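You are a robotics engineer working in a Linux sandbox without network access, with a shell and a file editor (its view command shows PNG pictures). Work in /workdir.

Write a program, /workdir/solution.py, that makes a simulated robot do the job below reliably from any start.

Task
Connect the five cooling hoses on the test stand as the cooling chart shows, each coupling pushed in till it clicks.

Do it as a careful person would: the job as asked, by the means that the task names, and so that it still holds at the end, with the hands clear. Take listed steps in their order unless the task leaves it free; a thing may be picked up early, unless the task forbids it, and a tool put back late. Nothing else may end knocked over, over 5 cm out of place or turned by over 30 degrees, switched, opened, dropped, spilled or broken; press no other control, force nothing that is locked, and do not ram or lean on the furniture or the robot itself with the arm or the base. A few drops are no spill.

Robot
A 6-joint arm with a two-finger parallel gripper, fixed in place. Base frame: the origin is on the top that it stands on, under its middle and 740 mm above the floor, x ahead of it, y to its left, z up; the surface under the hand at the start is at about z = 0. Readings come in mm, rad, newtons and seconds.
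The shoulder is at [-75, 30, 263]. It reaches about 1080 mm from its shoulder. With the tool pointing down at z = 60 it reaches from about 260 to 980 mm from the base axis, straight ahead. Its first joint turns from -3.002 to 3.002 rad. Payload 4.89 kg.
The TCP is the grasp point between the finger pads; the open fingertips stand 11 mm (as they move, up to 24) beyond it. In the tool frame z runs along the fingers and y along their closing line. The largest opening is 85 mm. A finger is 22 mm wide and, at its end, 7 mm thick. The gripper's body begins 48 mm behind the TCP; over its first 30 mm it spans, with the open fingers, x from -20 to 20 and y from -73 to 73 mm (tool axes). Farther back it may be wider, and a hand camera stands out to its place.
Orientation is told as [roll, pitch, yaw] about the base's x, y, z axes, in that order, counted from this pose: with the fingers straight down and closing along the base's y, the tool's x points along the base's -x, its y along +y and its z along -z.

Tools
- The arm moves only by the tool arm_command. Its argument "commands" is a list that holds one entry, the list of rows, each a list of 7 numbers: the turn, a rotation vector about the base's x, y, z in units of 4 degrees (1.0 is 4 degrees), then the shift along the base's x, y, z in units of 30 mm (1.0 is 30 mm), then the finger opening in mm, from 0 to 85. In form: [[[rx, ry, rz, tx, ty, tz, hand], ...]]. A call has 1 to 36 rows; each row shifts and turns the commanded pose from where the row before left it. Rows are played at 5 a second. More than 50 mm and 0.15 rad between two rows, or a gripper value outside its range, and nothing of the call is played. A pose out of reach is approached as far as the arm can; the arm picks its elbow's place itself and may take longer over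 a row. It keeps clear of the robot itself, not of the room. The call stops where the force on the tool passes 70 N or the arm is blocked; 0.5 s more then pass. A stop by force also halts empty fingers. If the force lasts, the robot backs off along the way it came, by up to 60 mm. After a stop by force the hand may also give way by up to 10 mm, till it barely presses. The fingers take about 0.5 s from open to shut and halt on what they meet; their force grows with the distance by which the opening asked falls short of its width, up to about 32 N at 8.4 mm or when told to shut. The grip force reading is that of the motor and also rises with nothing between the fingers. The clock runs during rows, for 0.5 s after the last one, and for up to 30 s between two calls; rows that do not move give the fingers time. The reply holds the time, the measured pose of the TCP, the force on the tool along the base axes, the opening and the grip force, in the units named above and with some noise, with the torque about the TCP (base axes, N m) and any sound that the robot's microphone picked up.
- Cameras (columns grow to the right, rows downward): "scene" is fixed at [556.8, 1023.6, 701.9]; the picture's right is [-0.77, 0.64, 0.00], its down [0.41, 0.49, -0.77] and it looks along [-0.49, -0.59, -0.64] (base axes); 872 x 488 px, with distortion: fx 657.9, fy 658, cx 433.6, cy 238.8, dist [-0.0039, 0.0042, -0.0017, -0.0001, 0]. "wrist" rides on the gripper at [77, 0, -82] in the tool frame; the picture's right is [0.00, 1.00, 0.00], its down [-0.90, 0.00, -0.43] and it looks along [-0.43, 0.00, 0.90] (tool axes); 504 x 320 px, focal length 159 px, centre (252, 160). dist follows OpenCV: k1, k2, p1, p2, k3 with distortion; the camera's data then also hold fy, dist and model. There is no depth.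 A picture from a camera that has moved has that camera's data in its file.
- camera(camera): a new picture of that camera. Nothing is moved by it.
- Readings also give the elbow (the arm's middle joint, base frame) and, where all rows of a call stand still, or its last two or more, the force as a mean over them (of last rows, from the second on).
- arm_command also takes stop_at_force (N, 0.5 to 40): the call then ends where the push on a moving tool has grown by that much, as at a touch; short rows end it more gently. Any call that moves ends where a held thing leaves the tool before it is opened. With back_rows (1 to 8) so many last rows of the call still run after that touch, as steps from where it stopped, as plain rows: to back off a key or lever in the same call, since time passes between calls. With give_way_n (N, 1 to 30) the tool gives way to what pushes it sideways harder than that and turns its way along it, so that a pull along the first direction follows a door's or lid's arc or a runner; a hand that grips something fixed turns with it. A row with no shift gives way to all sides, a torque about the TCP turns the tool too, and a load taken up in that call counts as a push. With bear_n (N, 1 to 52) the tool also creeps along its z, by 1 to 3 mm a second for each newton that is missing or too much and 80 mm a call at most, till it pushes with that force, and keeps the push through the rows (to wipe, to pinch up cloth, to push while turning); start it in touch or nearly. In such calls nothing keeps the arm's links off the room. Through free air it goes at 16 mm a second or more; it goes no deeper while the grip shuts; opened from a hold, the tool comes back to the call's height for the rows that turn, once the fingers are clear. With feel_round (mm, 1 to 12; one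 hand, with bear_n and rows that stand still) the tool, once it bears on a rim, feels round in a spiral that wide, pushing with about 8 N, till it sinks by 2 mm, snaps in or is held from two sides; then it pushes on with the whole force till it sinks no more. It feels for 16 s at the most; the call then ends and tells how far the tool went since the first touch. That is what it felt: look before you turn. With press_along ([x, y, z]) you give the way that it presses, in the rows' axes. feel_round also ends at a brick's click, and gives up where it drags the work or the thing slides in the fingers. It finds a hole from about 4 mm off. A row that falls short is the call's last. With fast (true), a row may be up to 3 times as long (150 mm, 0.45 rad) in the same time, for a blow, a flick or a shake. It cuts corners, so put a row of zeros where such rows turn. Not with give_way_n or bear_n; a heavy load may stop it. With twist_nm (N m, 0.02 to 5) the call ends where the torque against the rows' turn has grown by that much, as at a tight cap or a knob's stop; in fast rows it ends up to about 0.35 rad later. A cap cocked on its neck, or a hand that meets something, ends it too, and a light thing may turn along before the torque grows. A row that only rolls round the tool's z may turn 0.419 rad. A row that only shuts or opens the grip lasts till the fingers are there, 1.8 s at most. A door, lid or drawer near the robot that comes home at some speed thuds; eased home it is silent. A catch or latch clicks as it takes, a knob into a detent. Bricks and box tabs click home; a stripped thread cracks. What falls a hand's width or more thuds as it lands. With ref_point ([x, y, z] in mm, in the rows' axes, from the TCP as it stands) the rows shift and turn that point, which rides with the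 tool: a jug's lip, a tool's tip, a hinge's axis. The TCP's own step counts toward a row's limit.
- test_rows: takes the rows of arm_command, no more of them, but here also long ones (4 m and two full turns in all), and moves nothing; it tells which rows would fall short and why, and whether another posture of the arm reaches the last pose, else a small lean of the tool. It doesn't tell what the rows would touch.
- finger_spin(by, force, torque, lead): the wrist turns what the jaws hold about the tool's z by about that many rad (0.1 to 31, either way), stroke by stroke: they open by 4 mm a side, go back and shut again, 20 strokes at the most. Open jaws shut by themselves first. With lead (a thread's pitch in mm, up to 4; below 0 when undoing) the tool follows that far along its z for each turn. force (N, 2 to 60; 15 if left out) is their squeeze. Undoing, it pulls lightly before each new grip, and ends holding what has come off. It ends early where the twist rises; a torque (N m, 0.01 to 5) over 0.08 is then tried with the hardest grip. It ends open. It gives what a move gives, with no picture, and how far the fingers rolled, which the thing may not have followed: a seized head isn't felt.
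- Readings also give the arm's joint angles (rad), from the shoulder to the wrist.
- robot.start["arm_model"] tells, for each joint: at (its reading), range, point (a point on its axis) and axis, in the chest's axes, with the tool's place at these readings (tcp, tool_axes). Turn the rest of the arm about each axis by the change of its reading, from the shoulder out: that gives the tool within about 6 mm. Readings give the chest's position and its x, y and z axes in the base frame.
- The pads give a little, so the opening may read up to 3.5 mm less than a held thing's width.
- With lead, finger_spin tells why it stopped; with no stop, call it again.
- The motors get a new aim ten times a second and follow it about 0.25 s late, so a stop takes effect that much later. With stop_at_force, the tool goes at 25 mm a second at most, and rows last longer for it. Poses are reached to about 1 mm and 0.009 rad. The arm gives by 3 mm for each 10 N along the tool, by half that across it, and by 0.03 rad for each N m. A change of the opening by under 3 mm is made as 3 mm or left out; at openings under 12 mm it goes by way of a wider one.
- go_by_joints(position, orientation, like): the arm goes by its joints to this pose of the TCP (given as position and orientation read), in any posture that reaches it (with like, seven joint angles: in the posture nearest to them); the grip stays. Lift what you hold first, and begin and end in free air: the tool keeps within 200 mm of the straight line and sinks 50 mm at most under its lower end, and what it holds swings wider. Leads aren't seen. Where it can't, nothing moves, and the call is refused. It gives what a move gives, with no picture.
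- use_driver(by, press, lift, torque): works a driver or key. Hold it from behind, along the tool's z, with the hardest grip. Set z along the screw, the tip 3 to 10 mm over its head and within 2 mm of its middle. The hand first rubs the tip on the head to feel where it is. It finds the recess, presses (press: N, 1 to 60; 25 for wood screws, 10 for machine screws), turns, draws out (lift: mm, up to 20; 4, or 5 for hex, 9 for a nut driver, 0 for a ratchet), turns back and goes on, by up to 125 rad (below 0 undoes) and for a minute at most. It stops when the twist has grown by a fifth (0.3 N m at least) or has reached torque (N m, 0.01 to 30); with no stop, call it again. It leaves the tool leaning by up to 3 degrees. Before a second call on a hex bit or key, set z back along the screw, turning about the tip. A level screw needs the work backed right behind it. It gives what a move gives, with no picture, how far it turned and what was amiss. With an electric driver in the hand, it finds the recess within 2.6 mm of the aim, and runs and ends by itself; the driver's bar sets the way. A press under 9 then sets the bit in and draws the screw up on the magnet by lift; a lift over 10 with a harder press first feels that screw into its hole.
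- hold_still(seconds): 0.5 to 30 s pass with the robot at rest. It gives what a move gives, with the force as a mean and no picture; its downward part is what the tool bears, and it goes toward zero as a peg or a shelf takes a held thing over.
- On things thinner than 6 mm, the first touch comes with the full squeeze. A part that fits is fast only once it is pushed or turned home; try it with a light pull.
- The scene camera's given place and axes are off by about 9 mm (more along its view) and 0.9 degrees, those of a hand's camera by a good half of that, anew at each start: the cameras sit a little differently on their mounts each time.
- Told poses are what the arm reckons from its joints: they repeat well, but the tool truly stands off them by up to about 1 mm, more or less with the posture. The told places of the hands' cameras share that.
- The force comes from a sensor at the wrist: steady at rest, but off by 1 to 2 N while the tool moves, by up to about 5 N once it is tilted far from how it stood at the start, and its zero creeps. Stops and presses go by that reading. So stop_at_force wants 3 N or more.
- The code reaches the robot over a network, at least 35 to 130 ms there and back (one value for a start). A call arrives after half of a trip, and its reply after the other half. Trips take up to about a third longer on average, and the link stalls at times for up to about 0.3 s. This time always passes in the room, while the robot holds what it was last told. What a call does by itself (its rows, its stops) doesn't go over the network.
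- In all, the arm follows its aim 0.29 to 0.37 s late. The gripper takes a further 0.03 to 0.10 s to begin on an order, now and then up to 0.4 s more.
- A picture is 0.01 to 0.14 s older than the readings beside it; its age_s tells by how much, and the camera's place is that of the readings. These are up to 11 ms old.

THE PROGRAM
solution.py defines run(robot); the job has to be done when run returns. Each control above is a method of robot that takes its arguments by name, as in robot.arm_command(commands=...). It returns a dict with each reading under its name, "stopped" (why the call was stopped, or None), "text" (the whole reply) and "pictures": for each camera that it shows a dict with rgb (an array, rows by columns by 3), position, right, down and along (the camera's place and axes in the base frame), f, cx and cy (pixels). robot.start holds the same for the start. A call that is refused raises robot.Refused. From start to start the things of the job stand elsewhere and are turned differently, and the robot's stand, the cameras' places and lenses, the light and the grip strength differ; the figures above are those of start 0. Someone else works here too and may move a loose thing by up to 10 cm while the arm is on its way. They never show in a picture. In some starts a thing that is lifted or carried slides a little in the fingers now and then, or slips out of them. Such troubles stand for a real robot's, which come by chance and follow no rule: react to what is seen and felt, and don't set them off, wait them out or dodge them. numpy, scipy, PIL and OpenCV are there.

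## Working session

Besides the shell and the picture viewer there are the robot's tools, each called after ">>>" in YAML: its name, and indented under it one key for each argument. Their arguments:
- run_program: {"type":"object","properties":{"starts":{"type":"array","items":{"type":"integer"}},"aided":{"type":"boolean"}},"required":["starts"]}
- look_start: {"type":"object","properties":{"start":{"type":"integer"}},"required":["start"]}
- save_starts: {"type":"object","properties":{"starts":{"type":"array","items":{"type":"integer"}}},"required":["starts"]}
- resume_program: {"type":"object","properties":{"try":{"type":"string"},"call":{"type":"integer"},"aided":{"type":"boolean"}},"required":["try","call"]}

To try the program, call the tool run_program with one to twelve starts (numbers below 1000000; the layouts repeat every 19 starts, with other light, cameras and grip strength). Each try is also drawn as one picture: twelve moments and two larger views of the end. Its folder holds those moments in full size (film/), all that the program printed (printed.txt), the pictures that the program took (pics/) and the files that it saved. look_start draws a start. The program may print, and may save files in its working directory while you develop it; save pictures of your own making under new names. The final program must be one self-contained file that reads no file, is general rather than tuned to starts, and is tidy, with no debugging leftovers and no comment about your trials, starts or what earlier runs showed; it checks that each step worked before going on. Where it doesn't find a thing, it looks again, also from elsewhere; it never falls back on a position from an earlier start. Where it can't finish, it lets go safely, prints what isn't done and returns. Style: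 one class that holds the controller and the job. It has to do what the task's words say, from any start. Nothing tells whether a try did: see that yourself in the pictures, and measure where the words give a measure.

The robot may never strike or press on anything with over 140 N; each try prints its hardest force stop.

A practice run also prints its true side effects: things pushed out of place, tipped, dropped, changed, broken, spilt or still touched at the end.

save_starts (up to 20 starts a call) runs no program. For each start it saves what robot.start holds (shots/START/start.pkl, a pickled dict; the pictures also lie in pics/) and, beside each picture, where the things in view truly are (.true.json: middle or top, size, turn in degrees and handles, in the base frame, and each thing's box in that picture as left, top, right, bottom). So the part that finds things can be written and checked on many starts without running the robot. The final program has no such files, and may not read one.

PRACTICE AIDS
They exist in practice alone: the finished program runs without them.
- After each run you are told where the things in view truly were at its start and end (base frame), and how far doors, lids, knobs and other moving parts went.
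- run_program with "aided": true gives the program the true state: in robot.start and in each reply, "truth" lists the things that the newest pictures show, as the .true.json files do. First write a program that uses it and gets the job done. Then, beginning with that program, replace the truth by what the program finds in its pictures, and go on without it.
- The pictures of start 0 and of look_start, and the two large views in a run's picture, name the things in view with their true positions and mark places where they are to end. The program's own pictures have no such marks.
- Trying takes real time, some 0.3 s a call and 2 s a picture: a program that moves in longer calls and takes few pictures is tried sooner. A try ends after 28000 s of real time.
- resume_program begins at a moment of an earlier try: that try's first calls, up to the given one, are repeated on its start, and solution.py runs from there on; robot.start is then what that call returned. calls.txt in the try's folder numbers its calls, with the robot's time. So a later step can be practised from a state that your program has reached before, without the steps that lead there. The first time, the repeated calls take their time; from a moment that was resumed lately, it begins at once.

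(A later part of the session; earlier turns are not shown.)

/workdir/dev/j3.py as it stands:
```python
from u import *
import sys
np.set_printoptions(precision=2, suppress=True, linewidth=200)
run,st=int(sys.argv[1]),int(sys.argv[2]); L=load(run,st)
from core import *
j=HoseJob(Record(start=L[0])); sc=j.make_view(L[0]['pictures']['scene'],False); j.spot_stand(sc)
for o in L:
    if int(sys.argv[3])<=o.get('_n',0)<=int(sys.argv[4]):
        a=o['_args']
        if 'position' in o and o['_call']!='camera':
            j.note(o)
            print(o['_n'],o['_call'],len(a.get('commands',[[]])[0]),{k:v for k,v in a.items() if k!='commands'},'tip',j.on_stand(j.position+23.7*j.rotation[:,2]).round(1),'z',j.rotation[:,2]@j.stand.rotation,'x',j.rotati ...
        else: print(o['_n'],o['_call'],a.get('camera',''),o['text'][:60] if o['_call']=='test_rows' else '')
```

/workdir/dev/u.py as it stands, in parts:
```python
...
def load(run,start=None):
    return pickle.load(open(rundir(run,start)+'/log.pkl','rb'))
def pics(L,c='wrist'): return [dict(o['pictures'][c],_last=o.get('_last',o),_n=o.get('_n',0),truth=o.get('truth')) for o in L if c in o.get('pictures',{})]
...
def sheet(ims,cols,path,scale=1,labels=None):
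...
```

```bash
cd /workdir; for s in 8 10 16 17 18; do echo "=== $s"; cut -c1-200 runs/011_start$s/dbg.txt; done
```

```text
=== 8
[4|8] room [420.21 -27.05  -0.14   1.03] 10.67 
[28|44] bearings [ 200.7  -201.67    0.  ] 45.45 [417.71 -21.18  -0.15   1.05] {'blue': [1, 4], 'yellow': [0, 2], 'green': [3, 6], 'white': [7, 8], 'red': [5, 9]} 
[51|68] ends g0.71@9,81,8 r0.69@302,-84,7 w0.62@343,-139,8 g0.61@340,110,12 y0.59@326,-180,7 r0.56@-26,-159,7 b0.50@422,84,6 y0.47@39,-182,7 w0.41@80,-190,9 b0.35@102,186,7 -11.09 ('blue', ([423.,  84
[60|96] close blue 0.63 0.7 tilt 84 ('err', ([-0. ,  0.8, -0.4]), 90)
[65|103] taken 0.91 32 86.0 4.5 14.4 0.0 
[71|124] hover 14.4 ('err', ([ 1.3, -0.3, -0.5]), 1)
[75|131] rim 0.0 ['-0.1/8', '-0.0/15'] 
[85|142] in 1.62 2.5/5 3.9/7 6.1/4 6.9/9 7.6/12 8.4/17 12.8/10 [-0.4 -0.6  9.9] heard: snap 14.4 
[99|154] ends b0.38@28,-72,20 3.28 ('blue', ([ 29., -73.,  21.]), 'grasp') 
[108|165] close blue 0.57 0.62 tilt 56 ('err', ([0.2, 1. , 0.8]), 57)
[113|171] taken 0.79 32 80.0 8.0 14.4 0.0 
[117|180] hover 14.0 ('err', ([-0.7, -1.3,  1.5]), 1)
[125|192] in 6.63 6.4/3 7.9/6 8.9/10 9.7/14 10.9/20 14.3/13 [ 0.2 -0.8 12.9] heard: snap 14.0 
[151|219] ends g0.70@341,111,8 r0.70@302,-84,7 g0.67@7,80,7 w0.63@344,-139,7 y0.61@326,-180,7 r0.56@-26,-159,7 y0.49@39,-182,8 w0.40@80,-189,9 -11.68 ('green', ([341., 112.,   8.]), 'grasp') 
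[160|245] close green 0.76 0.82 tilt 85 ('err', ([ 0.3,  0.6, -0.5]), 90)
[165|252] taken 0.91 32 86.0 4.5 14.4 0.0 
[171|274] hover 14.4 ('err', ([ 0.3, -1.3,  0.5]), 1)
[179|285] in 2.83 3.2/6 6.1/6 6.7/10 7.5/13 8.5/18 12.2/10 [ 0.4  1.  10.1] heard: snap 14.4 
[193|298] ends g0.53@146,-97,24 1.08 ('green', ([147., -98.,  24.]), 'grasp') 
[202|310] close green 0.68 0.71 tilt 49 ('err', ([0.6, 0.8, 0.8]), 51)
[207|317] taken 1.04 32 80.0 8.0 14.0 0.0 
[211|326] hover 14.0 ('err', ([0.3, 0.7, 1.5]), 1)
[219|338] in 5.02 5.3/7 8.1/7 8.4/10 9.5/16 12.3/10 14.2/12 [ 0.9  0.2 11.6] heard: snap 14.0 
[238|353] ends r0.68@302,-84,7 w0.62@343,-139,8 y0.61@326,-180,7 r0.55@-26,-159,7 y0.49@39,-182,8 w0.40@80,-190,9 0.93 ('red', ([ -27., -160.,    7.]), 'grasp') 
[247|376] close red 0.47 0.34 tilt 88 ('err', ([0.5, 0.1, 0.3]), 90)
[252|383] taken 0.91 32 86.0 4.5 14.4 0.0 
[258|402] hover 14.4 ('err', ([-0.7, -0.3,  1.5]), 1)
[267|414] in 3.29 3.9/4 5.6/7 7.8/5 8.7/10 9.5/14 10.1/18 14.4/12 [ 0.4  0.8 12.4] heard: snap 14.4 
[278|423] ends r0.74@390,-74,31 0.9 ('red', ([391., -75.,  32.]), 'grasp') 
[287|433] close red 0.74 0.76 tilt 30 ('err', ([0.6, 0. , 0.9]), 33)
[292|440] taken 0.97 32 80.0 8.0 14.0 0.0 
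[296|448] hover 14.0 ('err', ([ 0.3, -0.3,  0.5]), 0)
[305|460] in 2.83 4.1/4 4.9/6 7.3/4 8.1/8 8.8/13 9.7/16 13.9/10 [-1.1 -1.1 10.5] heard: snap 14.0 
[322|475] ends y0.62@326,-180,7 w0.60@343,-139,8 y0.48@39,-182,8 w0.41@80,-190,9 5.13 ('white', ([ 344., -139.,    8.]), 'grasp') 
[331|494] close white 0.66 0.67 tilt 88 ('err', ([-0.3,  0.7, -0.3]), 90)
[336|501] taken 1.12 32 86.0 3.2 14.4 0.0 
[341|518] hover 14.4 ('err', ([ 0.3, -1.3, -0.5]), 1)
[345|524] rim -0.34 ['-0.4/8', '-0.4/15'] 
[350|532] rim 4.95 ['4.5/3', '5.8/5'] 
[355|537] rim -0.31 ['-0.3/5', '-0.3/12'] 
[360|544] rim -0.23 ['-0.2/8', '-0.2/15'] 
[365|550] rim -0.52 ['-0.5/7', '-0.5/13'] 
[370|557] rim -0.41 ['-0.4/7', '-0.3/14'] 
[381|569] in 0.14 1.1/2 2.1/8 5.5/3 6.3/6 7.4/11 8.0/15 8.6/19 12.7/12 [ 1.5  0.8 12.4] heard: snap 14.4 
[395|582] ends w0.66@237,-100,33 5.14 ('white', ([ 238., -101.,   34.]), 'grasp') 
[404|593] close white 0.68 0.69 tilt 24 ('err', ([ 0.3, -0.2,  0.6]), 30)
[409|600] taken 1.13 32 80.0 8.0 14.4 0.0 
[413|607] hover 14.0 ('err', ([0.3, 0.7, 0.5]), 3)
[421|618] in 5.09 4.8/3 6.3/6 7.4/9 8.2/15 9.0/18 12.6/12 [ 0.6  0.5 11.7] heard: snap 14.0 
[441|633] ends y0.62@326,-180,7 y0.50@38,-182,7 0.35 ('yellow', ([  39., -182.,    8.]), 'grasp') 
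[450|649] close yellow 0.56 0.55 tilt 89 ('err', ([0.8, 1.2, 0.2]), 90)
[455|656] taken 0.91 32 86.0 4.5 14.4 0.0 
[460|672] hover 14.4 ('err', ([ 0.3, -1.3,  0.5]), 1)
[469|684] in 1.82 3.1/3 4.1/5 6.6/4 7.9/8 8.6/12 9.4/17 13.1/10 [ 0.1 -0.6 10.1] heard: snap 14.4 
[483|695] ends y0.55@117,-108,34 0.53 ('yellow', ([ 118., -108.,   34.]), 'grasp') 
[492|705] close yellow 0.61 0.62 tilt 16 ('err', ([0.9, 0.4, 0.8]), 18)
[497|711] taken 0.56 32 80.0 8.0 14.0 0.0 
[501|718] hover 14.0 ('err', ([-0.7, -0.3,  0.5]), 0)
[508|728] in 5.03 5.3/7 7.7/6 8.1/10 8.8/14 12.6/10 [0.1 0.4 9.6] heard: snap 14.0 
=== 10
[25|40] bearings [ 201.35 -201.3     0.  ] 45.51 [513.83  -4.27   0.25   1.04] {'blue': [1, 4], 'yellow': [0, 2], 'green': [3, 6], 'white': [7, 8], 'red': [5, 9]} 
[48|64] ends g0.72@3,156,8 r0.71@357,-112,7 g0.67@339,115,7 r0.66@18,-101,7 b0.64@430,75,6 y0.64@481,-116,6 w0.62@102,-131,8 b0.58@91,68,6 w0.52@357,-208,7 y0.45@206,-205,7 -11.09 ('green', ([340., 11
[57|99] close green 0.8 0.84 tilt 84 ('err', ([-0.7,  0.1, -0.6]), 90)
[62|106] taken 0.91 32 86.0 4.5 14.4 0.0 
[68|125] hover 14.4 ('err', ([ 0.6, -0.7,  1.5]), 1)
[78|138] in 2.62 3.3/4 5.0/5 6.1/8 8.4/6 9.4/12 10.1/16 10.9/20 14.7/12 [-0.7  1.5 12.4] heard: snap 14.4 
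[92|150] ends g0.70@125,-61,23 1.28 ('green', ([126., -61.,  24.]), 'grasp') 
[101|162] close green 0.74 0.7 tilt 49 ('err', ([-0.4,  0.5,  1. ]), 51)
[106|169] taken 1.67 32 80.0 8.0 14.0 0.0 
[110|178] hover 14.0 ('err', ([0.6, 0.3, 1.5]), 0)
[117|188] in 6.29 6.1/3 7.7/6 8.4/9 9.3/14 12.8/11 [ 0.2 -0.8 10.8] heard: snap 14.0 
[143|215] ends r0.69@356,-112,7 r0.65@18,-101,7 y0.64@481,-117,7 w0.61@102,-131,8 b0.60@429,75,6 b0.52@91,68,7 w0.51@358,-208,7 y0.45@206,-205,7 -7.47 ('blue', ([430.,  75.,   7.]), 'grasp') 
[152|243] close blue 0.69 0.75 tilt 85 ('err', ([-0.4,  0.1, -0.3]), 90)
[157|251] taken 4.15 32 86.0 3.2 14.4 0.0 
[163|273] hover 14.4 ('err', ([-0.4, -0.7,  1.5]), 1)
[171|284] in 5.76 5.4/2 7.4/5 8.0/9 9.1/15 9.9/19 13.6/11 [ 0.8  0.6 11.3] heard: snap 14.4 
[185|297] ends b0.63@34,-101,29 1.09 ('blue', ([  34., -102.,   30.]), 'grasp') 
[194|309] close blue 0.56 0.64 tilt 35 ('err', ([-0. ,  0.7,  0.7]), 38)
[199|315] taken 1.22 32 80.0 8.0 14.0 0.0 
[203|324] hover 14.0 ('err', ([-0.4,  0.3,  0.5]), 0)
[211|335] in 4.92 5.2/7 7.9/6 8.6/9 9.5/15 10.2/19 14.0/12 [-0.1 -0.8 12.3] heard: snap 14.0 
[230|351] ends r0.69@357,-111,7 r0.66@18,-101,8 y0.63@481,-116,7 w0.62@102,-131,8 w0.52@357,-208,7 y0.45@206,-205,7 0.31 ('red', ([  19., -102.,    8.]), 'grasp') 
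[239|374] close red 0.68 0.74 tilt 88 ('err', ([0.3, 0. , 0.1]), 90)
[244|381] taken 0.91 32 86.0 4.5 14.4 0.0 
[250|400] hover 14.4 ('err', ([-0.4,  0.3,  0.5]), 1)
[258|411] in 5.2 4.9/3 6.6/6 7.3/11 8.2/14 9.5/20 13.3/12 [ 0.8  0.5 11.8] heard: snap 14.4 
[269|420] ends r0.69@354,-107,22 1.41 ('red', ([ 354., -108.,   22.]), 'grasp') 
[278|430] close red 0.74 0.72 tilt 53 ('err', ([-0.3,  0.2,  0.9]), 55)
[283|437] taken 1.45 32 80.0 8.0 14.4 0.0 
[287|446] hover 14.0 ('err', ([-0.4,  0.3,  0.5]), 1)
[291|454] rim 5.39 ['4.9/3', '6.3/5'] 
[301|464] in 2.25 2.2/3 3.6/6 6.2/4 7.2/8 7.9/13 8.4/15 12.2/10 [-1.4  0.4 10.1] heard: snap 14.0 
[321|479] ends w0.61@102,-131,8 y0.60@481,-117,7 w0.52@357,-208,7 y0.45@207,-205,7 1.93 ('yellow', ([ 207., -205.,    7.]), 'grasp') 
[330|505] close yellow 0.47 0.29 tilt 88 ('err', ([-0.4, -0.7,  0. ]), 90)
[335|512] taken 0.91 32 86.0 4.5 14.4 0.0 
[341|531] hover 14.0 ('err', ([-0.4, -1.7, -0.5]), 1)
[349|542] in 4.55 4.7/5 6.0/7 6.7/11 7.7/16 8.5/20 12.5/14 [-0.1 -0.8 13.9] heard: snap 14.0 
[363|552] ends y0.61@146,-88,34 0.3 ('yellow', ([147., -88.,  34.]), 'grasp') 
[372|562] close yellow 0.63 0.6 tilt 19 ('err', ([-0.1,  1.1,  1.4]), 20)
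[377|568] taken 0.35 32 80.0 8.0 14.4 0.0 
[381|576] hover 14.0 ('err', ([-0.4,  0.3,  1.5]), 1)
[389|587] in 5.17 5.5/8 7.6/6 8.5/10 9.6/15 10.2/19 13.9/12 [ 0.1  0.1 12.5] heard: snap 14.0 
[406|601] ends w0.61@102,-131,8 w0.53@357,-208,7 4.32 ('white', ([ 103., -131.,    8.]), 'grasp') 
[415|617] close white 0.66 0.68 tilt 88 ('err', ([ 0.4,  0.2, -0.1]), 90)
[420|623] taken 0.91 32 86.0 4.5 14.4 0.0 
[426|642] hover 14.4 ('err', ([-0.4, -1.7, -0.5]), 1)
[435|654] in 0.82 2.0/3 2.7/5 4.1/8 6.3/6 7.2/12 8.4/16 11.8/10 [ 0.4  0.9 10.1] heard: snap 14.4 
[446|662] ends w0.69@449,-109,33 4.92 ('white', ([ 450., -109.,   33.]), 'grasp') 
[455|672] close white 0.69 0.75 tilt 21 ('err', ([-0.1, -0.4,  0.6]), 25)
[460|678] taken 0.87 32 80.0 8.0 14.4 0.0 
[464|685] hover 14.4 ('err', ([-0.4, -0.7,  0.5]), 2)
[468|693] rim 6.2 ['4.3/6', '6.9/4'] 
[477|703] in 4.41 4.6/7 7.3/6 7.9/9 8.7/14 9.5/17 13.6/11 [ 2.1 -1.2 10.8] heard: snap 14.0 
=== 16
[25|37] bearings [ 200.73 -201.27    0.  ] 45.53 [475.45 -42.16  -0.07   1.05] {'blue': [1, 4], 'yellow': [0, 2], 'green': [3, 6], 'white': [7, 8], 'red': [5, 9]} 
[48|60] ends g0.63@93,97,8 r0.62@371,-138,7 g0.61@430,72,6 w0.61@186,-162,7 r0.57@39,-76,6 y0.53@-1,-152,8 b0.49@142,139,7 w0.48@437,-70,7 y0.45@273,-71,7 b0.43@479,136,7 -5.9 ('green', ([94., 98.,  9
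[54|89] close green 0.66 0.74 tilt 85 ('err', ([-0.6,  0.7, -0.6]), 90)
[59|96] taken 6.2 26 80.0 2.2 14.4 0.0 
[65|115] hover 14.4 ('err', ([ 0.3,  0.5, -0.5]), 1)
[73|125] in 3.06 3.6/7 5.9/6 6.9/10 7.9/15 8.4/19 12.4/12 [ 1.5  0.8 11.9] heard: snap 14.4 
[87|136] ends g0.65@265,-121,28 1.38 ('green', ([ 266., -121.,   28.]), 'grasp') 
[96|147] close green 0.71 0.7 tilt 42 ('err', ([-0.1, -0.2,  1.2]), 44)
[101|153] taken 2.92 32 80.0 8.0 14.0 0.0 
[105|162] hover 14.0 ('err', ([ 0.3, -0.3,  0.5]), 1)
[113|173] in 4.53 4.5/3 6.4/5 6.9/7 7.7/12 8.8/17 12.7/10 [ 1.6 -0.1 10. ] heard: snap 14.0 
[137|196] ends r0.63@40,-77,8 r0.63@371,-138,8 w0.60@437,-70,8 y0.58@273,-71,7 w0.57@186,-162,8 y0.53@-1,-152,8 b0.39@477,136,7 b0.36@142,139,7 -2.69 ('blue', ([143., 139.,   7.]), 'push') 
[143|232] pushed blue 0.0 [-2.73 18.74  1.77] 
[165|256] ends r0.65@40,-77,8 r0.64@371,-138,8 w0.61@186,-162,8 w0.59@437,-70,8 y0.57@273,-71,7 y0.54@-1,-152,7 b0.40@478,137,7 b0.39@142,138,7 -1.68 ('blue', ([479., 138.,   7.]), 'push') 
[171|292] pushed blue 0.0 [-43.79   4.84   1.32] 
[198|316] ends r0.63@40,-77,8 r0.63@371,-138,8 w0.61@437,-70,8 w0.59@186,-162,8 y0.57@274,-71,7 y0.54@-1,-151,8 b0.39@490,137,7 0.32 ('yellow', ([  -2., -152.,    8.]), 'grasp') 
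[207|354] close yellow 0.55 0.5 tilt 88 ('err', ([ 0.6,  0.4, -0.1]), 90)
[212|360] taken 0.91 32 86.0 4.5 14.4 0.0 
[217|376] hover 14.4 ('err', ([ 0.3, -0.7,  1.5]), 6)
[221|382] rim 0.93 ['1.0/10', '1.1/18'] 
[232|394] in 4.25 5.0/7 7.2/6 7.7/11 8.5/17 9.6/22 9.9/23 10.4/26 14.0/14 [ 0.5 -0.6 14.5] heard: snap 14.0 
[246|404] ends y0.58@129,-86,34 0.63 ('yellow', ([129., -86.,  34.]), 'grasp') 
[255|415] close yellow 0.62 0.63 tilt 21 ('err', ([0.9, 0.2, 1.7]), 23)
[260|421] taken 0.65 32 80.0 8.0 14.4 0.0 
[264|428] hover 14.4 ('err', ([0.3, 0.4, 1.5]), 0)
[272|439] in 6.32 6.1/4 7.9/5 9.0/10 9.6/14 10.3/19 14.4/10 [ 0.4  0.4 10.4] heard: snap 14.0 
[298|462] ends r0.65@366,-134,8 r0.63@37,-75,8 w0.59@437,-70,8 w0.58@186,-162,8 b0.39@490,137,7 b0.34@152,140,7 0.34 ('red', ([ 367., -134.,    8.]), 'grasp') 
[307|492] close red 0.67 0.49 tilt 85 ('err', ([-0.3,  0.1,  0.5]), 86)
[312|498] taken 0.91 32 86.0 4.5 14.4 0.0 
[318|516] hover 14.4 ('err', ([ 0.3, -1.1,  0.5]), 3)
[322|523] rim 5.94 ['5.7/3', '6.4/6'] 
[338|538] in 2.15 3.1/3 4.4/8 6.6/5 6.7/11 7.3/16 7.8/20 8.0/26 8.2/27 8.9/28 9.0/27 9.9/29 10.3/28 14.8/17r-3 [-2.7  0.6 16.9] heard: snap 14.0 
[352|549] ends r0.71@303,-121,26 1.7 ('red', ([ 304., -121.,   27.]), 'grasp') 
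[361|559] close red 0.72 0.69 tilt 43 ('err', ([-0.1,  0.6,  0.4]), 46)
[366|565] taken 1.7 32 80.0 8.0 14.0 0.0 
[370|574] hover 14.0 ('err', ([0.3, 0.6, 0.5]), 1)
[378|584] in 5.06 4.9/2 6.6/4 7.1/8 8.2/15 8.7/17 12.8/12 [-1.7 -0.6 11.8] heard: snap 14.0 
[402|607] ends w0.60@186,-162,8 w0.59@437,-70,8 b0.38@490,137,7 2.06 ('blue', ([490., 137.,   7.]), 'push') 
[409|635] pushed blue 0.0 [ 0.35 -0.78  1.04] 
[434|663] ends w0.59@437,-70,7 w0.58@186,-162,8 b0.43@484,106,9 -10.13 ('blue', ([484., 107.,  10.]), 'grasp') 
[440|678] close blue 0.69 0.67 tilt 87 ('err', ([-0.5,  0.3, -0.4]), 91)
[445|684] taken 1.12 32 86.0 3.2 14.0 0.0 
[451|709] hover 14.0 ('err', ([-1.7,  0.5,  0.5]), 1)
[460|720] in 0.67 1.4/6 2.2/8 4.1/8 6.2/7 7.4/12 8.1/16 11.7/10 [ 1.8 -0.4 10.3] heard: snap 14.0 
[474|730] ends b0.60@43,-86,27 1.09 ('blue', ([ 43., -86.,  27.]), 'grasp') 
[483|739] close blue 0.67 0.62 tilt 41 ('err', ([0.3, 0.7, 1.2]), 44)
[488|745] taken 1.1 32 80.0 8.0 14.4 0.0 
[492|754] hover 14.0 ('err', ([ 0.3, -0.7,  0.5]), 0)
[500|764] in 3.69 4.8/7 6.7/5 7.6/9 8.9/14 9.6/20 13.5/13 [ 0.3  0.7 13.2] heard: snap 14.0 
[517|778] ends w0.59@186,-162,7 w0.56@437,-70,8 4.3 ('white', ([ 187., -162.,    8.]), 'grasp') 
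[526|792] close white 0.52 0.27 tilt 88 ('err', ([ 0.7,  0.3, -0.4]), 90)
[531|797] taken 0.91 32 86.0 4.5 14.4 0.0 
[536|814] hover 14.4 ('err', ([-0.7, -1.3,  0.5]), 1)
[545|824] in 2.5 3.7/3 5.1/7 7.2/4 8.0/8 8.8/12 9.7/17 13.6/9 [0.3 1.4 9.4] heard: snap 14.4 
[556|833] ends w0.64@443,-104,34 4.65 ('white', ([ 444., -105.,   34.]), 'grasp') 
[565|842] close white 0.67 0.71 tilt 17 ('err', ([ 0.6, -0.7,  1.1]), 21)
[570|847] taken 0.58 32 80.0 8.0 14.0 0.0 
[574|854] hover 14.0 ('err', ([ 0.3, -0.2,  0.5]), 2)
[583|865] in 5.42 4.2/6 6.8/4 7.4/9 8.5/13 9.1/17 9.8/21 13.7/13 [-0.7  1.  13.1] heard: snap 14.0 
=== 17
[4|11] room [432.72  19.46   0.03   1.04] 4.8 
[28|46] bearings [ 201.76 -201.19    0.  ] 45.46 [423.26  17.81   0.01   1.07] {'blue': [1, 4], 'yellow': [0, 2], 'green': [3, 6], 'white': [7, 8], 'red': [5, 9]} 
[51|70] ends r0.66@403,-122,7 g0.65@23,162,7 g0.65@361,134,7 r0.65@68,-77,7 w0.64@159,-147,7 b0.64@363,84,6 b0.62@24,77,6 y0.61@320,-180,7 w0.59@427,-170,7 y0.56@31,-170,8 -11.09 ('green', ([361., 135
[60|99] close green 0.77 0.78 tilt 90 ('err', ([-1.6, -0.2, -0.1]), 90)
[65|105] taken 0.91 32 86.0 4.5 14.3 0.0 
[71|125] hover 14.3 ('err', ([ 1.2, -0.8,  1.5]), 1)
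[80|136] in 3.24 4.4/4 5.7/7 8.5/5 9.3/9 9.9/13 10.5/17 14.7/11 [-0.2  0.  10.7] heard: snap 14.3 
[94|147] ends g0.66@129,-75,27 0.85 ('green', ([129., -76.,  28.]), 'grasp') 
[103|158] close green 0.68 0.62 tilt 39 ('err', ([-1.6, -0.2,  0.8]), 41)
[108|164] taken 0.86 32 80.0 8.0 14.0 0.0 
[112|172] hover 14.0 ('err', ([ 0.2,  0.2, -0.5]), 1)
[121|183] in 2.04 2.1/4 3.5/6 6.5/4 7.0/9 7.9/13 8.5/18 12.6/10 [ 0.2  0.2 10.1] heard: snap 14.0 
[147|209] ends r0.66@403,-122,7 r0.65@68,-77,7 w0.65@159,-148,7 w0.62@427,-170,8 y0.61@320,-180,8 b0.60@24,77,6 b0.55@363,83,6 y0.55@31,-170,8 -9.84 ('blue', ([363.,  83.,   7.]), 'grasp') 
[156|235] close blue 0.7 0.7 tilt 90 ('err', ([-0.9,  0.3, -0. ]), 90)
[161|242] taken 1.12 32 86.0 3.2 14.3 0.0 
[167|263] hover 14.3 ('err', ([ 1.2, -0.8,  1.5]), 1)
[171|269] rim 1.5 ['1.5/9', '1.5/16'] 
[182|281] in 2.5 3.0/6 4.7/6 5.8/8 8.0/6 9.2/11 9.9/16 10.3/20 14.4/13 [-0.3  0.8 13.1] heard: snap 14.3 
[196|292] ends b0.65@51,-99,25 1.16 ('blue', ([  52., -100.,   26.]), 'grasp') 
[205|302] close blue 0.67 0.64 tilt 45 ('err', ([-0.7, -0.3,  0.7]), 46)
[210|308] taken 1.19 32 80.0 8.0 14.3 0.0 
[214|317] hover 14.0 ('err', ([0.2, 0.2, 1.5]), 1)
[223|328] in 3.17 4.0/4 5.5/7 7.7/4 8.6/9 9.3/12 10.2/18 14.1/10 [-0.2 -0.7 10.3] heard: snap 14.0 
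[240|341] ends r0.68@403,-122,7 w0.65@158,-147,7 r0.65@68,-77,7 w0.63@427,-170,7 y0.61@320,-180,7 y0.55@31,-169,7 0.94 ('red', ([ 404., -123.,    8.]), 'grasp') 
[249|368] close red 0.73 0.75 tilt 90 ('err', ([-1.4, -0. , -0.1]), 90)
[254|374] taken 0.91 32 86.0 4.5 14.3 0.0 
[259|390] hover 14.3 ('err', ([ 0.2, -0.8,  0.5]), 1)
[267|400] in 5.28 5.5/7 8.1/6 8.8/8 9.6/14 10.1/17 14.3/10 [-0.9  0.8  9.9] heard: snap 14.3 
[281|411] ends r0.76@254,-83,26 0.62 ('red', ([254., -84.,  27.]), 'grasp') 
[290|423] close red 0.73 0.74 tilt 43 ('err', ([-1.3,  0.3,  1.3]), 45)
[295|429] taken 0.61 32 80.0 8.0 14.0 0.0 
[299|437] hover 14.0 ('err', ([0.2, 0.2, 0.5]), 1)
[307|448] in 4.37 4.9/6 7.1/3 8.4/10 9.2/14 10.0/18 14.1/10 [-2.  -0.4 10.2] heard: snap 14.0 
[327|462] ends w0.65@158,-148,7 y0.61@320,-180,8 w0.61@427,-170,8 y0.52@31,-170,7 0.32 ('yellow', ([  31., -170.,    8.]), 'grasp') 
[336|481] close yellow 0.62 0.61 tilt 88 ('err', ([-0. ,  0.2, -0.1]), 90)
[341|487] taken 0.91 32 86.0 4.5 14.3 0.0 
[346|504] hover 14.3 ('err', ([-0.8, -1.8,  0.5]), 0)
[355|515] in 1.74 2.1/7 3.8/7 7.0/7 7.5/9 8.3/14 9.2/18 13.3/11 [-0.1 -0.3 10.8] heard: snap 14.3 
[369|525] ends y0.63@166,-95,31 1.33 ('yellow', ([166., -95.,  31.]), 'grasp') 
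[378|534] close yellow 0.67 0.62 tilt 28 ('err', ([-1.6, -0.2,  0.7]), 32)
[383|540] taken 1.32 32 80.0 8.0 14.3 0.0 
[387|547] hover 14.3 ('err', ([ 0.2, -0.8,  0.5]), 2)
[395|558] in 4.9 5.4/7 7.7/6 8.4/10 9.3/15 10.1/19 14.1/13 [ 0.   0.3 13.1] heard: snap 14.0 
[414|571] ends w0.64@158,-147,7 w0.61@427,-170,7 4.31 ('white', ([ 428., -170.,    8.]), 'grasp') 
[423|588] close white 0.71 0.73 tilt 89 ('err', ([-1.6, -0. , -0.2]), 90)
[428|594] taken 0.91 32 86.0 4.5 14.3 0.0 
[433|611] hover 14.3 ('err', ([1.2, 0.2, 0.5]), 0)
[443|623] in 2.42 3.6/2 4.9/7 5.8/8 8.2/8 9.2/12 10.0/16 12.8/10 14.6/15 [-0.4 -0.3 14.8] heard: snap 14.3 
[457|635] ends w0.67@253,-111,33 4.93 ('white', ([ 253., -111.,   33.]), 'grasp') 
[466|643] close white 0.68 0.67 tilt 24 ('err', ([-1.1, -0.2,  0.6]), 26)
[471|649] taken 0.91 32 80.0 8.0 14.3 0.0 
[475|656] hover 14.0 ('err', ([ 0.2,  0.2, -0.5]), 0)
[483|667] in 4.53 4.8/8 7.1/6 7.9/10 8.7/14 9.5/20 13.4/12 [-0.4  0.8 12.3] heard: snap 14.0 
=== 18
[4|12] room [477.17  17.29   0.08   1.1 ] 18.33 
[28|48] bearings [ 201.67 -201.12    0.  ] 45.65 [484.05  13.03   0.08   1.06] {'blue': [1, 4], 'yellow': [0, 2], 'green': [3, 6], 'white': [7, 8], 'red': [5, 9]} 
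[51|72] ends w0.67@267,-144,8 g0.66@-1,67,7 r0.63@45,-114,7 w0.62@-1,-157,8 g0.61@337,59,8 y0.61@352,-187,8 b0.61@400,80,6 r0.60@383,-117,8 y0.57@64,-172,8 b0.47@70,155,7 -9.48 ('blue', ([400.,  81., 
[60|114] close blue 0.74 0.72 tilt 90 ('err', ([-1.8,  0.9, -0.2]), 90)
[65|120] taken 2.37 26 86.0 3.2 14.3 0.0 
[71|141] hover 14.3 ('err', ([ 1.3, -1. ,  0.3]), 1)
[75|148] rim 0.83 ['0.9/8', '0.8/15'] 
[85|159] in 2.38 2.8/6 4.4/6 7.2/5 8.0/9 8.4/12 9.3/18 13.7/12 [-0.7  0.3 11.5] heard: snap 14.3 
[99|171] ends b0.65@61,-111,28 1.39 ('blue', ([  62., -112.,   29.]), 'grasp') 
[108|182] close blue 0.67 0.61 tilt 37 ('err', ([-0. ,  0.3,  1.2]), 40)
[113|188] taken 1.41 32 80.0 8.0 14.3 0.0 
[117|198] hover 14.3 ('err', ([0.3, 0.1, 1.3]), 1)
[125|208] in 4.11 4.8/8 7.5/4 8.2/10 9.1/14 10.1/18 13.4/11 [ 0.3 -0.6 10.7] heard: snap 13.9 
[149|236] ends w0.69@267,-144,8 r0.66@45,-114,7 w0.66@-1,-157,8 r0.65@383,-116,7 g0.62@336,59,8 g0.62@-1,67,7 y0.61@352,-187,7 y0.57@64,-172,8 -5.78 ('green', ([337.,  59.,   9.]), 'push') 
[155|276] pushed green 0.0 [ -0.21 -21.41   3.79] 
[177|303] ends w0.68@267,-143,8 g0.68@337,60,9 r0.66@383,-116,7 w0.64@0,-157,8 r0.63@45,-114,7 g0.61@0,67,7 y0.61@352,-187,8 y0.58@64,-172,8 -0.82 ('green', ([337.,  60.,   9.]), 'push') 
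[183|343] pushed green 0.0 [ 0.8  -1.58  2.81] 
[207|370] ends g0.72@337,74,7 w0.69@267,-143,8 r0.66@383,-116,7 r0.66@45,-114,7 w0.65@-1,-157,8 g0.62@0,67,7 y0.60@352,-187,7 y0.57@63,-172,7 -1.46 ('green', ([337.,  75.,   7.]), 'grasp') 
[216|400] close green 0.8 0.8 tilt 89 ('err', ([-1.9,  0.2, -0.1]), 90)
[221|408] taken 4.62 26 86.0 2.2 13.9 0.0 
[227|430] hover 14.3 ('err', ([ 0.3, -2. ,  1.3]), 1)
[231|437] rim 1.62 ['1.6/7', '1.5/14'] 
[241|448] in 4.12 4.5/5 5.6/8 8.0/6 8.8/12 9.7/16 11.3/12 14.1/13 [ 0.5 -0.4 12.6] heard: snap 13.9 
[255|460] ends g0.69@120,-65,29 0.84 ('green', ([121., -66.,  30.]), 'grasp') 
[264|472] close green 0.66 0.69 tilt 34 ('err', ([-0.3,  0.3,  1.5]), 36)
[269|478] taken 0.82 32 80.0 8.0 14.3 0.0 
[273|486] hover 14.3 ('err', ([0.3, 0. , 0.3]), 1)
[281|497] in 5.29 5.6/8 8.0/7 8.7/11 9.6/16 10.5/20 14.4/14 [-0.6 -0.7 14.4] heard: snap 13.9 
[298|512] ends w0.69@267,-143,7 r0.66@384,-116,7 r0.64@45,-113,7 w0.63@-1,-157,8 y0.61@352,-187,7 y0.59@63,-172,7 0.93 ('red', ([ 384., -117.,    7.]), 'grasp') 
[307|533] close red 0.75 0.73 tilt 89 ('err', ([-1.3,  0.6, -0.1]), 90)
[312|539] taken 0.91 32 86.0 4.5 14.3 0.0 
[317|555] hover 14.3 ('err', ([ 0.3, -1.1,  1.3]), 0)
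[327|568] in 2.91 3.8/4 4.9/7 7.5/6 8.3/9 9.0/13 9.8/17 10.5/21 14.4/15 [ 2.1  1.1 14.8] heard: snap 14.3 
[341|581] ends r0.75@280,-77,21 1.12 ('red', ([281., -78.,  22.]), 'grasp') 
[350|594] close red 0.73 0.71 tilt 53 ('err', ([-0.3,  0.1,  0.8]), 56)
[355|600] taken 1.14 32 80.0 8.0 13.9 0.0 
[359|609] hover 13.9 ('err', ([-0.7, -0. ,  0.3]), 0)
[367|620] in 4.95 4.7/4 6.3/5 7.3/8 7.9/14 8.8/18 13.1/12 [ 0.   1.  12.4] heard: snap 13.9 
[384|635] ends w0.67@267,-143,8 w0.63@0,-157,8 y0.62@352,-186,7 y0.56@64,-172,8 0.32 ('yellow', ([ 353., -187.,    8.]), 'grasp') 
[393|654] close yellow 0.64 0.58 tilt 88 ('err', ([-1.2,  0.2, -0.3]), 90)
[398|660] taken 0.91 32 86.0 4.5 14.3 0.0 
[404|679] hover 14.3 ('err', ([-0.7,  0.1,  1.3]), 0)
[412|690] in 5.07 5.5/6 7.9/4 9.1/10 9.7/14 10.3/18 14.2/10 [-0.3  0.1  9.9] heard: snap 14.3 
[428|703] ends y0.61@-59,-88,32 0.94 ('yellow', ([-60., -89.,  33.]), 'grasp') 
[437|714] close yellow 0.62 0.63 tilt 24 ('err', ([-0.2,  0.4,  0.8]), 26)
[442|720] taken 0.92 32 80.0 8.0 14.3 0.0 
[446|727] hover 13.9 ('err', ([0.3, 0.1, 0.3]), 1)
[455|738] in 2.71 3.5/4 5.0/7 7.4/4 8.1/9 9.0/14 10.1/19 13.7/10 [-0.6 -0.1  9.8] heard: snap 13.9 
[472|754] ends w0.68@267,-143,7 w0.63@-1,-157,8 4.31 ('white', ([ 267., -144.,    8.]), 'grasp') 
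[481|768] close white 0.72 0.7 tilt 88 ('err', ([-0.7,  0.8, -0.3]), 90)
[486|774] taken 0.91 32 86.0 4.5 14.3 0.0 
[491|791] hover 14.3 ('err', ([ 0.3, -0.1,  1.3]), 1)
[500|803] in 3.21 3.9/4 5.5/6 8.0/5 8.9/9 9.3/12 10.0/17 14.5/10 [-0.9  2.1  9.6] heard: snap 14.3 
[514|816] ends w0.67@248,-104,34 4.86 ('white', ([ 248., -105.,   35.]), 'grasp') 
[523|825] close white 0.69 0.73 tilt 24 ('err', ([-0.5,  0.2,  0.3]), 28)
[528|831] taken 0.81 32 80.0 8.0 13.9 0.0 
[532|838] hover 13.9 ('err', ([ 0.3, -0.1, -0.7]), 1)
[540|850] in 4.02 4.4/7 6.9/4 7.7/9 8.7/14 9.2/18 13.7/12 [ 0.1  0.9 11.6] heard: snap 13.9 
```

```bash
cd /workdir; grep -l "leant" runs/011_*/*.txt; grep -h "leant" runs/011_*/printed.txt runs/011_*/dbg.txt | head; for s in 13 2; do echo "=== $s"; grep -v "taken\|close\|hover\| in " runs/011_start$s/dbg.txt | cut -c1-200; done; echo; cut -c1-260 runs/011_start14/dbg.txt | head -60; ls runs/011_start14 runs/011_start14/film
```

```text
runs/011_start13/dbg.txt
[15] !! the upper arm leant on something, up to 21 N
[17] !! the upper arm leant on something, up to 22 N
=== 13
[4|9] room [399.98   0.43   0.23   1.03] -56.07 
[11|20] chart held 3.3 [ 2.9 -0.6  1.5] [30.    0.26 -0.3   0.  ] 
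[13|25] chart slid 3.3 [ 1.9 -1.   2.6] [ 0.23 -2.19  0.54] 
[15] !! the upper arm leant on something, up to 21 N
[17] !! the upper arm leant on something, up to 22 N
[18|33] room [426.07 -11.31  -0.03   0.98] 7.23 
[42|67] bearings [ 201.01 -200.22    0.  ] 45.47 [429.17  -4.9   -0.03   1.07] {'blue': [1, 4], 'yellow': [0, 2], 'green': [3, 6], 'white': [7, 8], 'red': [5, 9]} 
[65|90] ends g0.76@394,117,8 g0.74@56,110,7 r0.66@84,-86,7 b0.66@395,80,7 b0.65@57,70,7 w0.64@119,-133,7 w0.63@388,-136,7 y0.63@335,-171,7 r0.57@422,-72,6 y0.54@46,-186,7 -10.31 ('green', ([394., 118.
[107|166] ends g0.58@126,-72,26 0.71 ('green', ([126., -73.,  27.]), 'grasp') 
[160|227] ends r0.68@84,-87,7 r0.68@422,-73,7 w0.64@388,-136,7 b0.63@395,80,7 y0.63@335,-171,7 w0.62@119,-133,7 b0.56@57,70,7 y0.55@47,-186,7 -9.48 ('blue', ([396.,  80.,   7.]), 'grasp') 
[202|303] ends b0.66@37,-88,29 1.1 ('blue', ([ 37., -89.,  30.]), 'grasp') 
[250|354] ends r0.69@422,-73,7 r0.68@84,-87,7 w0.64@119,-133,7 w0.64@388,-136,7 y0.63@335,-171,7 y0.56@46,-185,7 0.92 ('yellow', ([ 335., -171.,    7.]), 'grasp') 
[294|439] ends y0.68@-56,-93,32 0.86 ('yellow', ([-56., -94.,  33.]), 'grasp') 
[337|488] ends r0.69@84,-87,7 r0.68@422,-73,7 w0.64@119,-133,7 w0.64@388,-136,7 3.18 ('red', ([ 84., -87.,   8.]), 'grasp') 
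[375|550] ends r0.66@406,-56,34 0.38 ('red', ([406., -57.,  35.]), 'grasp') 
[418|598] ends w0.64@119,-133,7 w0.64@388,-136,7 4.92 ('white', ([ 120., -134.,    7.]), 'grasp') 
[457|657] ends w0.72@455,-92,33 4.71 ('white', ([456., -93.,  33.]), 'grasp') 
[498|704] chart back [28.19 -5.33 -0.27  0.06] 
[506|726] chart held 3.3 [ 2.8 -0.4  2.2] [-28.19   5.33   0.27   0.  ] 
[508|730] chart slid 3.3 [ 2.9 -0.8  1. ] [-0.11 -0.89  0.23] 
[511|733] SETBACK did not find the chart 
[511|733]   seated 6 green [] 
[511|733]   seated 3 green [] 
[511|733]   seated 4 blue [] 
[511|733]   seated 1 blue [] 
[511|733]   seated 2 yellow [] 
[511|733]   seated 0 yellow [] 
[511|733]   seated 5 red [] 
[511|733]   seated 9 red [] 
[511|733]   seated 7 white [] 
[511|733]   seated 8 white [] 
[512|733] SETBACK did not find the chart 
[512|733]   seated 6 green [] 
[512|733]   seated 3 green [] 
[512|733]   seated 4 blue [] 
[512|733]   seated 1 blue [] 
[512|733]   seated 2 yellow [] 
[512|733]   seated 0 yellow [] 
[512|733]   seated 5 red [] 
[512|733]   seated 9 red [] 
[512|733]   seated 7 white [] 
[512|733]   seated 8 white [] 
[513|733] SETBACK did not find the chart 
[513|733]   seated 6 green [] 
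[513|733]   seated 3 green [] 
[513|733]   seated 4 blue [] 
[513|733]   seated 1 blue [] 
[513|733]   seated 2 yellow [] 
[513|733]   seated 0 yellow [] 
[513|733]   seated 5 red [] 
[513|733]   seated 9 red [] 
[513|733]   seated 7 white [] 
[513|733]   seated 8 white [] 
[514|733] SETBACK did not find the chart 
[514|733]   seated 6 green [] 
[514|733]   seated 3 green [] 
[514|733]   seated 4 blue [] 
[514|733]   seated 1 blue [] 
[514|733]   seated 2 yellow [] 
[514|733]   seated 0 yellow [] 
[514|733]   seated 5 red [] 
[514|733]   seated 9 red [] 
[514|733]   seated 7 white [] 
[514|733]   seated 8 white [] 
[515|733] SETBACK did not find the chart 
[515|733]   seated 6 green [] 
[515|733]   seated 3 green [] 
[515|733]   seated 4 blue [] 
[515|733]   seated 1 blue [] 
[515|733]   seated 2 yellow [] 
[515|733]   seated 0 yellow [] 
[515|733]   seated 5 red [] 
[515|733]   seated 9 red [] 
[515|733]   seated 7 white [] 
[515|733]   seated 8 white [] 
[516|733] SETBACK did not find the chart 
[516|733]   seated 6 green [] 
[516|733]   seated 3 green [] 
[516|733]   seated 4 blue [] 
[516|733]   seated 1 blue [] 
[516|733]   seated 2 yellow [] 
[516|733]   seated 0 yellow [] 
[516|733]   seated 5 red [] 
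[516|733]   seated 9 red [] 
[516|733]   seated 7 white [] 
[516|733]   seated 8 white [] 
[517|733] SETBACK did not find the chart 
=== 2
[4|13] room [458.    36.9    0.1    1.25] -10.37 
[5|13] SETBACK the hand cannot get at the chart 
[9|24] room [456.5   37.9    0.09   1.26] -12.1 
[10|24] SETBACK the hand cannot get at the chart 
[14|37] room [456.5   37.4    0.09   1.2 ] -4.38 
[15|37] SETBACK the hand cannot get at the chart 
[19|49] room [456.5   37.4    0.1    1.26] -13.04 
[20|49] SETBACK the hand cannot get at the chart 
[24|59] room [456.    37.9    0.09   1.2 ] -4.09 
[25|59] SETBACK the hand cannot get at the chart 
[29|69] room [456.    37.9    0.09   1.2 ] -4.09 
[30|69] SETBACK the hand cannot get at the chart 
[34|79] room [457.5   37.9    0.09   1.22] -7.31 
[35|79] SETBACK the hand cannot get at the chart 

[25|38] bearings [ 201.12 -201.36    0.  ] 45.54 [419.19  43.58  -0.14   1.04] {'blue': [1, 4], 'yellow': [0, 2], 'green': [3, 6], 'white': [7, 8], 'red': [5, 9]} 
[52|61] ends g0.70@468,50,7 b0.67@24,83,8 g0.62@138,127,7 w0.59@340,-134,8 y0.59@-25,-114,7 y0.59@260,-157,7 r0.57@385,-92,7 b0.51@341,184,7 r0.51@47,-72,7 w0.44@79,-86,8 -11.08 ('blue', ([342., 185.,   7.]), 'grasp') 
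[61|104] close blue 0.64 0.69 tilt 89 ('err', ([-1.2,  0.3,  0.4]), 90)
[66|110] taken 0.91 32 86.0 4.5 14.4 0.0 
[72|130] hover 14.8 ('err', ([ 1.9, -8.6,  4.5]), 54)
[93|152] in 7.88 10.0/0 11.6/4 12.0/12 13.3/12 15.2/12 16.7/15 17.3/20 18.5/22 19.2/23 20.2/24 21.2/25 22.0/24 23.0/25 23.6/24 24.0/29 24.1/30 24.1/30 24.1/30 24.1/31 [-1.2  1.8 31.1]  14.4 
[118|179] in 8.98 11.2/1 13.3/1 15.3/0 17.4/1 18.8/1 20.7/1 22.8/1 23.4/6 23.5/12 23.6/20 24.0/26 24.1/30 24.1/31 24.1/31 24.2/31 24.2/34 24.2/34 24.2/34 24.2/34 24.2/34 24.2/34 [ 0.2  0.  34. ]  14.4 
[122|182] SETBACK the blue coupling did not click into WATER FLOW 
[151|223] ends g0.68@468,49,7 w0.63@341,-134,8 y0.60@-26,-113,7 b0.57@106,62,16 y0.56@261,-157,7 g0.56@137,124,7 b0.56@365,-108,9 r0.54@384,-92,7 r0.52@47,-72,7 w0.47@79,-86,8 -11.09 ('green', ([138., 125.,   7.]), 'grasp') 
[160|264] close green 0.71 0.76 tilt 87 ('err', ([ 0.7, -0.4,  0.2]), 90)
[165|270] taken 0.91 32 86.0 4.5 14.4 0.0 
[171|290] hover 14.4 ('err', ([0.9, 0.4, 0.5]), 1)
[179|300] in 4.75 4.6/2 6.2/5 7.4/10 7.8/14 8.9/19 12.8/10 [-0.1  1.1 10.5] heard: snap 14.4 
[193|311] ends g0.72@261,-101,27 1.46 ('green', ([ 262., -101.,   27.]), 'grasp') 
[202|322] close green 0.72 0.71 tilt 40 ('err', ([0. , 0.1, 0.9]), 43)
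[207|328] taken 1.45 32 80.0 8.0 14.0 0.0 
[211|337] hover 14.0 ('err', ([-0.1, -0.6,  0.5]), 1)
[219|347] in 5.02 4.8/2 6.4/4 7.3/10 8.1/14 8.9/18 12.9/10 [ 0.5 -0.7 10.1] heard: snap 14.0 
[289|374] ends w0.64@341,-134,8 b0.60@366,-107,8 y0.60@261,-157,7 y0.59@-26,-114,7 w0.53@78,-86,9 r0.52@384,-92,7 r0.51@48,-73,9 b0.50@107,62,16 -3.14 ('blue', ([107.,  62.,  17.]), 'push') 
[295|452] pushed blue 0.0 [-0.09  0.17 -0.52] 
[317|477] ends r0.61@384,-92,7 y0.59@261,-157,7 y0.58@-25,-114,7 w0.56@341,-135,8 b0.54@356,-113,7 r0.51@48,-73,9 w0.50@79,-86,9 b0.50@116,73,16 0.52 ('blue', ([117.,  74.,  16.]), 'push') 
[323|518] pushed blue 0.0 [-0.12 -0.27 -0.22] 
[346|542] ends r0.61@384,-92,7 y0.59@-25,-114,7 y0.59@261,-157,7 w0.54@341,-135,8 w0.54@78,-86,9 b0.53@356,-113,7 r0.51@48,-74,9 b0.41@144,105,14 -4.29 ('blue', ([145., 105.,  14.]), 'push') 
[352|583] pushed blue 0.0 [-0.72  0.45  0.62] 
[387|617] ends y0.62@-25,-114,8 w0.59@79,-87,11 r0.58@385,-92,7 r0.56@48,-74,10 y0.56@261,-156,7 w0.46@341,-136,9 b0.45@159,116,14 b0.40@356,-114,9 -5.17 ('blue', ([160., 117.,  15.]), 'push') 
[393|653] pushed blue 0.0 [-0.34  0.2   0.19] 
[428|687] ends y0.61@-25,-114,8 r0.60@386,-92,7 w0.59@79,-87,11 r0.57@48,-73,9 y0.57@261,-156,7 w0.46@341,-135,10 b0.44@175,125,13 b0.40@357,-113,9 -4.85 ('blue', ([176., 126.,  14.]), 'push') 
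[434|727] pushed blue 0.0 [ 0.8  -0.15 -0.07] 
[469|762] ends y0.62@-25,-114,8 r0.60@385,-92,7 w0.58@79,-87,11 r0.57@48,-73,9 y0.57@261,-156,7 w0.46@341,-136,9 b0.39@356,-114,9 b0.39@193,133,13 -3.8 ('blue', ([194., 134.,  14.]), 'push') 
[475|805] pushed blue 0.0 [-0.02  0.8   0.15] 
[537|846] ends y0.66@261,-157,10 r0.64@384,-93,8 y0.63@-25,-114,7 r0.62@47,-73,8 b0.59@356,-114,8 w0.57@341,-135,7 w0.53@78,-86,8 b0.53@212,139,14 -6.13 ('blue', ([212., 140.,  14.]), 'push') 
[543|886] pushed blue 0.0 [1.57 0.52 0.64] 
[605|927] ends y0.66@261,-157,10 r0.63@384,-93,9 r0.62@47,-73,8 y0.62@-25,-114,7 b0.59@356,-113,7 w0.58@341,-135,7 b0.55@193,133,14 w0.53@78,-86,8 -1.09 ('blue', ([193., 133.,  14.]), 'push') 
[611|961] pushed blue 0.0 [-0.22  0.43 -0.2 ] 
[651|997] ends y0.62@260,-157,8 r0.62@385,-92,7 y0.59@-25,-114,7 r0.55@47,-72,8 w0.52@342,-135,7 w0.52@78,-85,8 b0.50@356,-114,8 b0.40@211,138,13 0.32 ('yellow', ([ 261., -157.,    8.]), 'grasp') 
[660|1032] close yellow 0.69 0.7 tilt 89 ('err', ([-1.1,  1.4,  0. ]), 90)
[665|1038] taken 0.91 32 86.0 4.5 14.4 0.0 
[670|1054] hover 14.0 ('err', ([ 0.9, -1.6,  2.5]), 1)
[674|1061] rim 2.12 ['2.1/9', '2.1/16'] 
[683|1071] in 6.08 6.3/7 8.7/7 9.3/10 10.4/16 11.0/20 15.2/10 [ 0.   0.4 10. ] heard: snap 14.0 
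[699|1082] ends y0.62@-42,-109,32 0.72 ('yellow', ([ -43., -110.,   33.]), 'grasp') 
[708|1091] close yellow 0.63 0.64 tilt 24 ('err', ([-0.4,  0.6,  1.1]), 27)
[713|1097] taken 0.71 32 80.0 8.0 14.4 0.0 
[717|1104] hover 14.4 ('err', ([-0.1,  0.4,  0.5]), 0)
[724|1113] in 5.44 5.8/8 8.3/7 8.9/10 10.0/14 13.6/10 [ 0.  -1.3 10.1] heard: snap 14.0 
[764|1149] ends r0.62@385,-92,6 r0.55@47,-72,8 w0.52@78,-85,8 b0.52@356,-114,7 w0.52@341,-135,7 b0.39@211,138,13 0.98 ('blue', ([211., 139.,  14.]), 'push') 
[765|1149] SETBACK no clear way to push the blue coupling 
[799|1204] ends r0.63@384,-93,8 w0.61@79,-87,11 r0.58@47,-73,9 w0.58@341,-136,8 b0.56@356,-114,8 b0.45@210,139,14 4.94 ('blue', ([211., 139.,  14.]), 'push') 
[805|1241] pushed blue 0.0 [ 0.11 -0.53 -0.12] 
[840|1274] ends r0.59@385,-92,7 w0.59@79,-87,11 r0.58@48,-73,9 w0.46@341,-135,7 b0.42@356,-114,8 b0.40@191,131,13 5.88 ('blue', ([191., 132.,  14.]), 'push') 
[846|1310] pushed blue 0.0 [0.45 0.79 0.27] 
[883|1345] ends r0.59@385,-92,7 w0.59@79,-87,11 r0.58@47,-73,9 b0.49@209,138,13 w0.46@341,-135,7 b0.42@356,-114,8 8.92 ('blue', ([ 356., -114.,    9.]), 'push') 
[889|1388] pushed blue 0.0 [0.97 1.67 1.84] 
[924|1420] ends b0.63@361,-156,8 r0.60@385,-92,7 w0.59@79,-86,11 r0.58@48,-73,9 w0.52@328,-169,8 b0.50@214,113,14 -6.02 ('blue', ([215., 114.,  14.]), 'push') 
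[930|1454] pushed blue 0.0 [-0.73 -0.82  0.47] 
[931|1456] ends  inf None 
[932|1456] SETBACK found no coupling that can be taken 
[957|1484] ends r0.67@385,-92,8 w0.58@328,-169,7 w0.52@79,-86,9 r0.50@48,-73,9 9.93 ('white', ([ 79., -86.,   9.]), 'push') 
[963|1520] pushed white 0.0 [-0.32 -1.36 -0.47] 
[989|1546] ends r0.68@385,-92,8 r0.64@47,-73,8 w0.58@329,-168,7 w0.56@78,-109,8 4.56 ('white', ([  79., -109.,    9.]), 'grasp') 
runs/011_start14:
calls.txt
dbg.txt
film
film.png
log.pkl
pics
printed.txt
solution.py

runs/011_start14/film:
00_0s.png
01_45s.png
02_151s.png
03_239s.png
04_392s.png
05_583s.png
06_805s.png
07_961s.png
08_1173s.png
09_1310s.png
10_1601s.png
11_1784s.png
```

```bash
cd /workdir; export PYTHONPATH=dev; python3 dev/j3.py 11 13 1 22 | cut -c1-220; python3 - <<'E'
from u import *
L=load(11,13)
for o in L[:20]:
    if o.get('_call')=='arm_command': print(o['_n'], np.round(o['joint angles'],2), o['elbow'], [l for l in o['text'].splitlines() if 'leant' in l])
E
cat runs/011_start13/printed.txt | tail -5
```

```text
Setback: did not find the chart
Setback: did not find the chart
Setback: did not find the chart
Setback: did not find the chart
All five hoses are connected.Traceback (most recent call last):
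  File "/workdir/dev/j3.py", line 1, in <module>
    from u import *
  File "/workdir/dev/u.py", line 1, in <module>
    import pickle,cv2,numpy as np,json,glob,os
ModuleNotFoundError: No module named 'cv2'
Traceback (most recent call last):
  File "<stdin>", line 1, in <module>
  File "/workdir/dev/u.py", line 1, in <module>
    import pickle,cv2,numpy as np,json,glob,os
ModuleNotFoundError: No module named 'cv2'
```

```bash
cd /workdir; export PYTHONPATH=dev; python3 dev/j3.py 11 14 60 76 | cut -c1-220; python3 - <<'E'
from u import *
L=load(11,14)
P=[p for p in pics(L) if 55<=p['_n']<=125]
print([p['_n'] for p in P])
sheet([p['rgb'] for p in P],2,'v/a.png',1.6,[p['_n'] for p in P])
for o in L:
    if 64<=o.get('_n',0)<=72: print(o['_n'],o['_call'],list(o.get('pictures',{})), o['text'][:400].replace('\n',' | '))
E
```

```text
Traceback (most recent call last):
  File "/workdir/dev/j3.py", line 1, in <module>
    from u import *
  File "/workdir/dev/u.py", line 1, in <module>
    import pickle,cv2,numpy as np,json,glob,os
ModuleNotFoundError: No module named 'cv2'
Traceback (most recent call last):
  File "<stdin>", line 1, in <module>
  File "/workdir/dev/u.py", line 1, in <module>
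    import pickle,cv2,numpy as np,json,glob,os
ModuleNotFoundError: No module named 'cv2'
```

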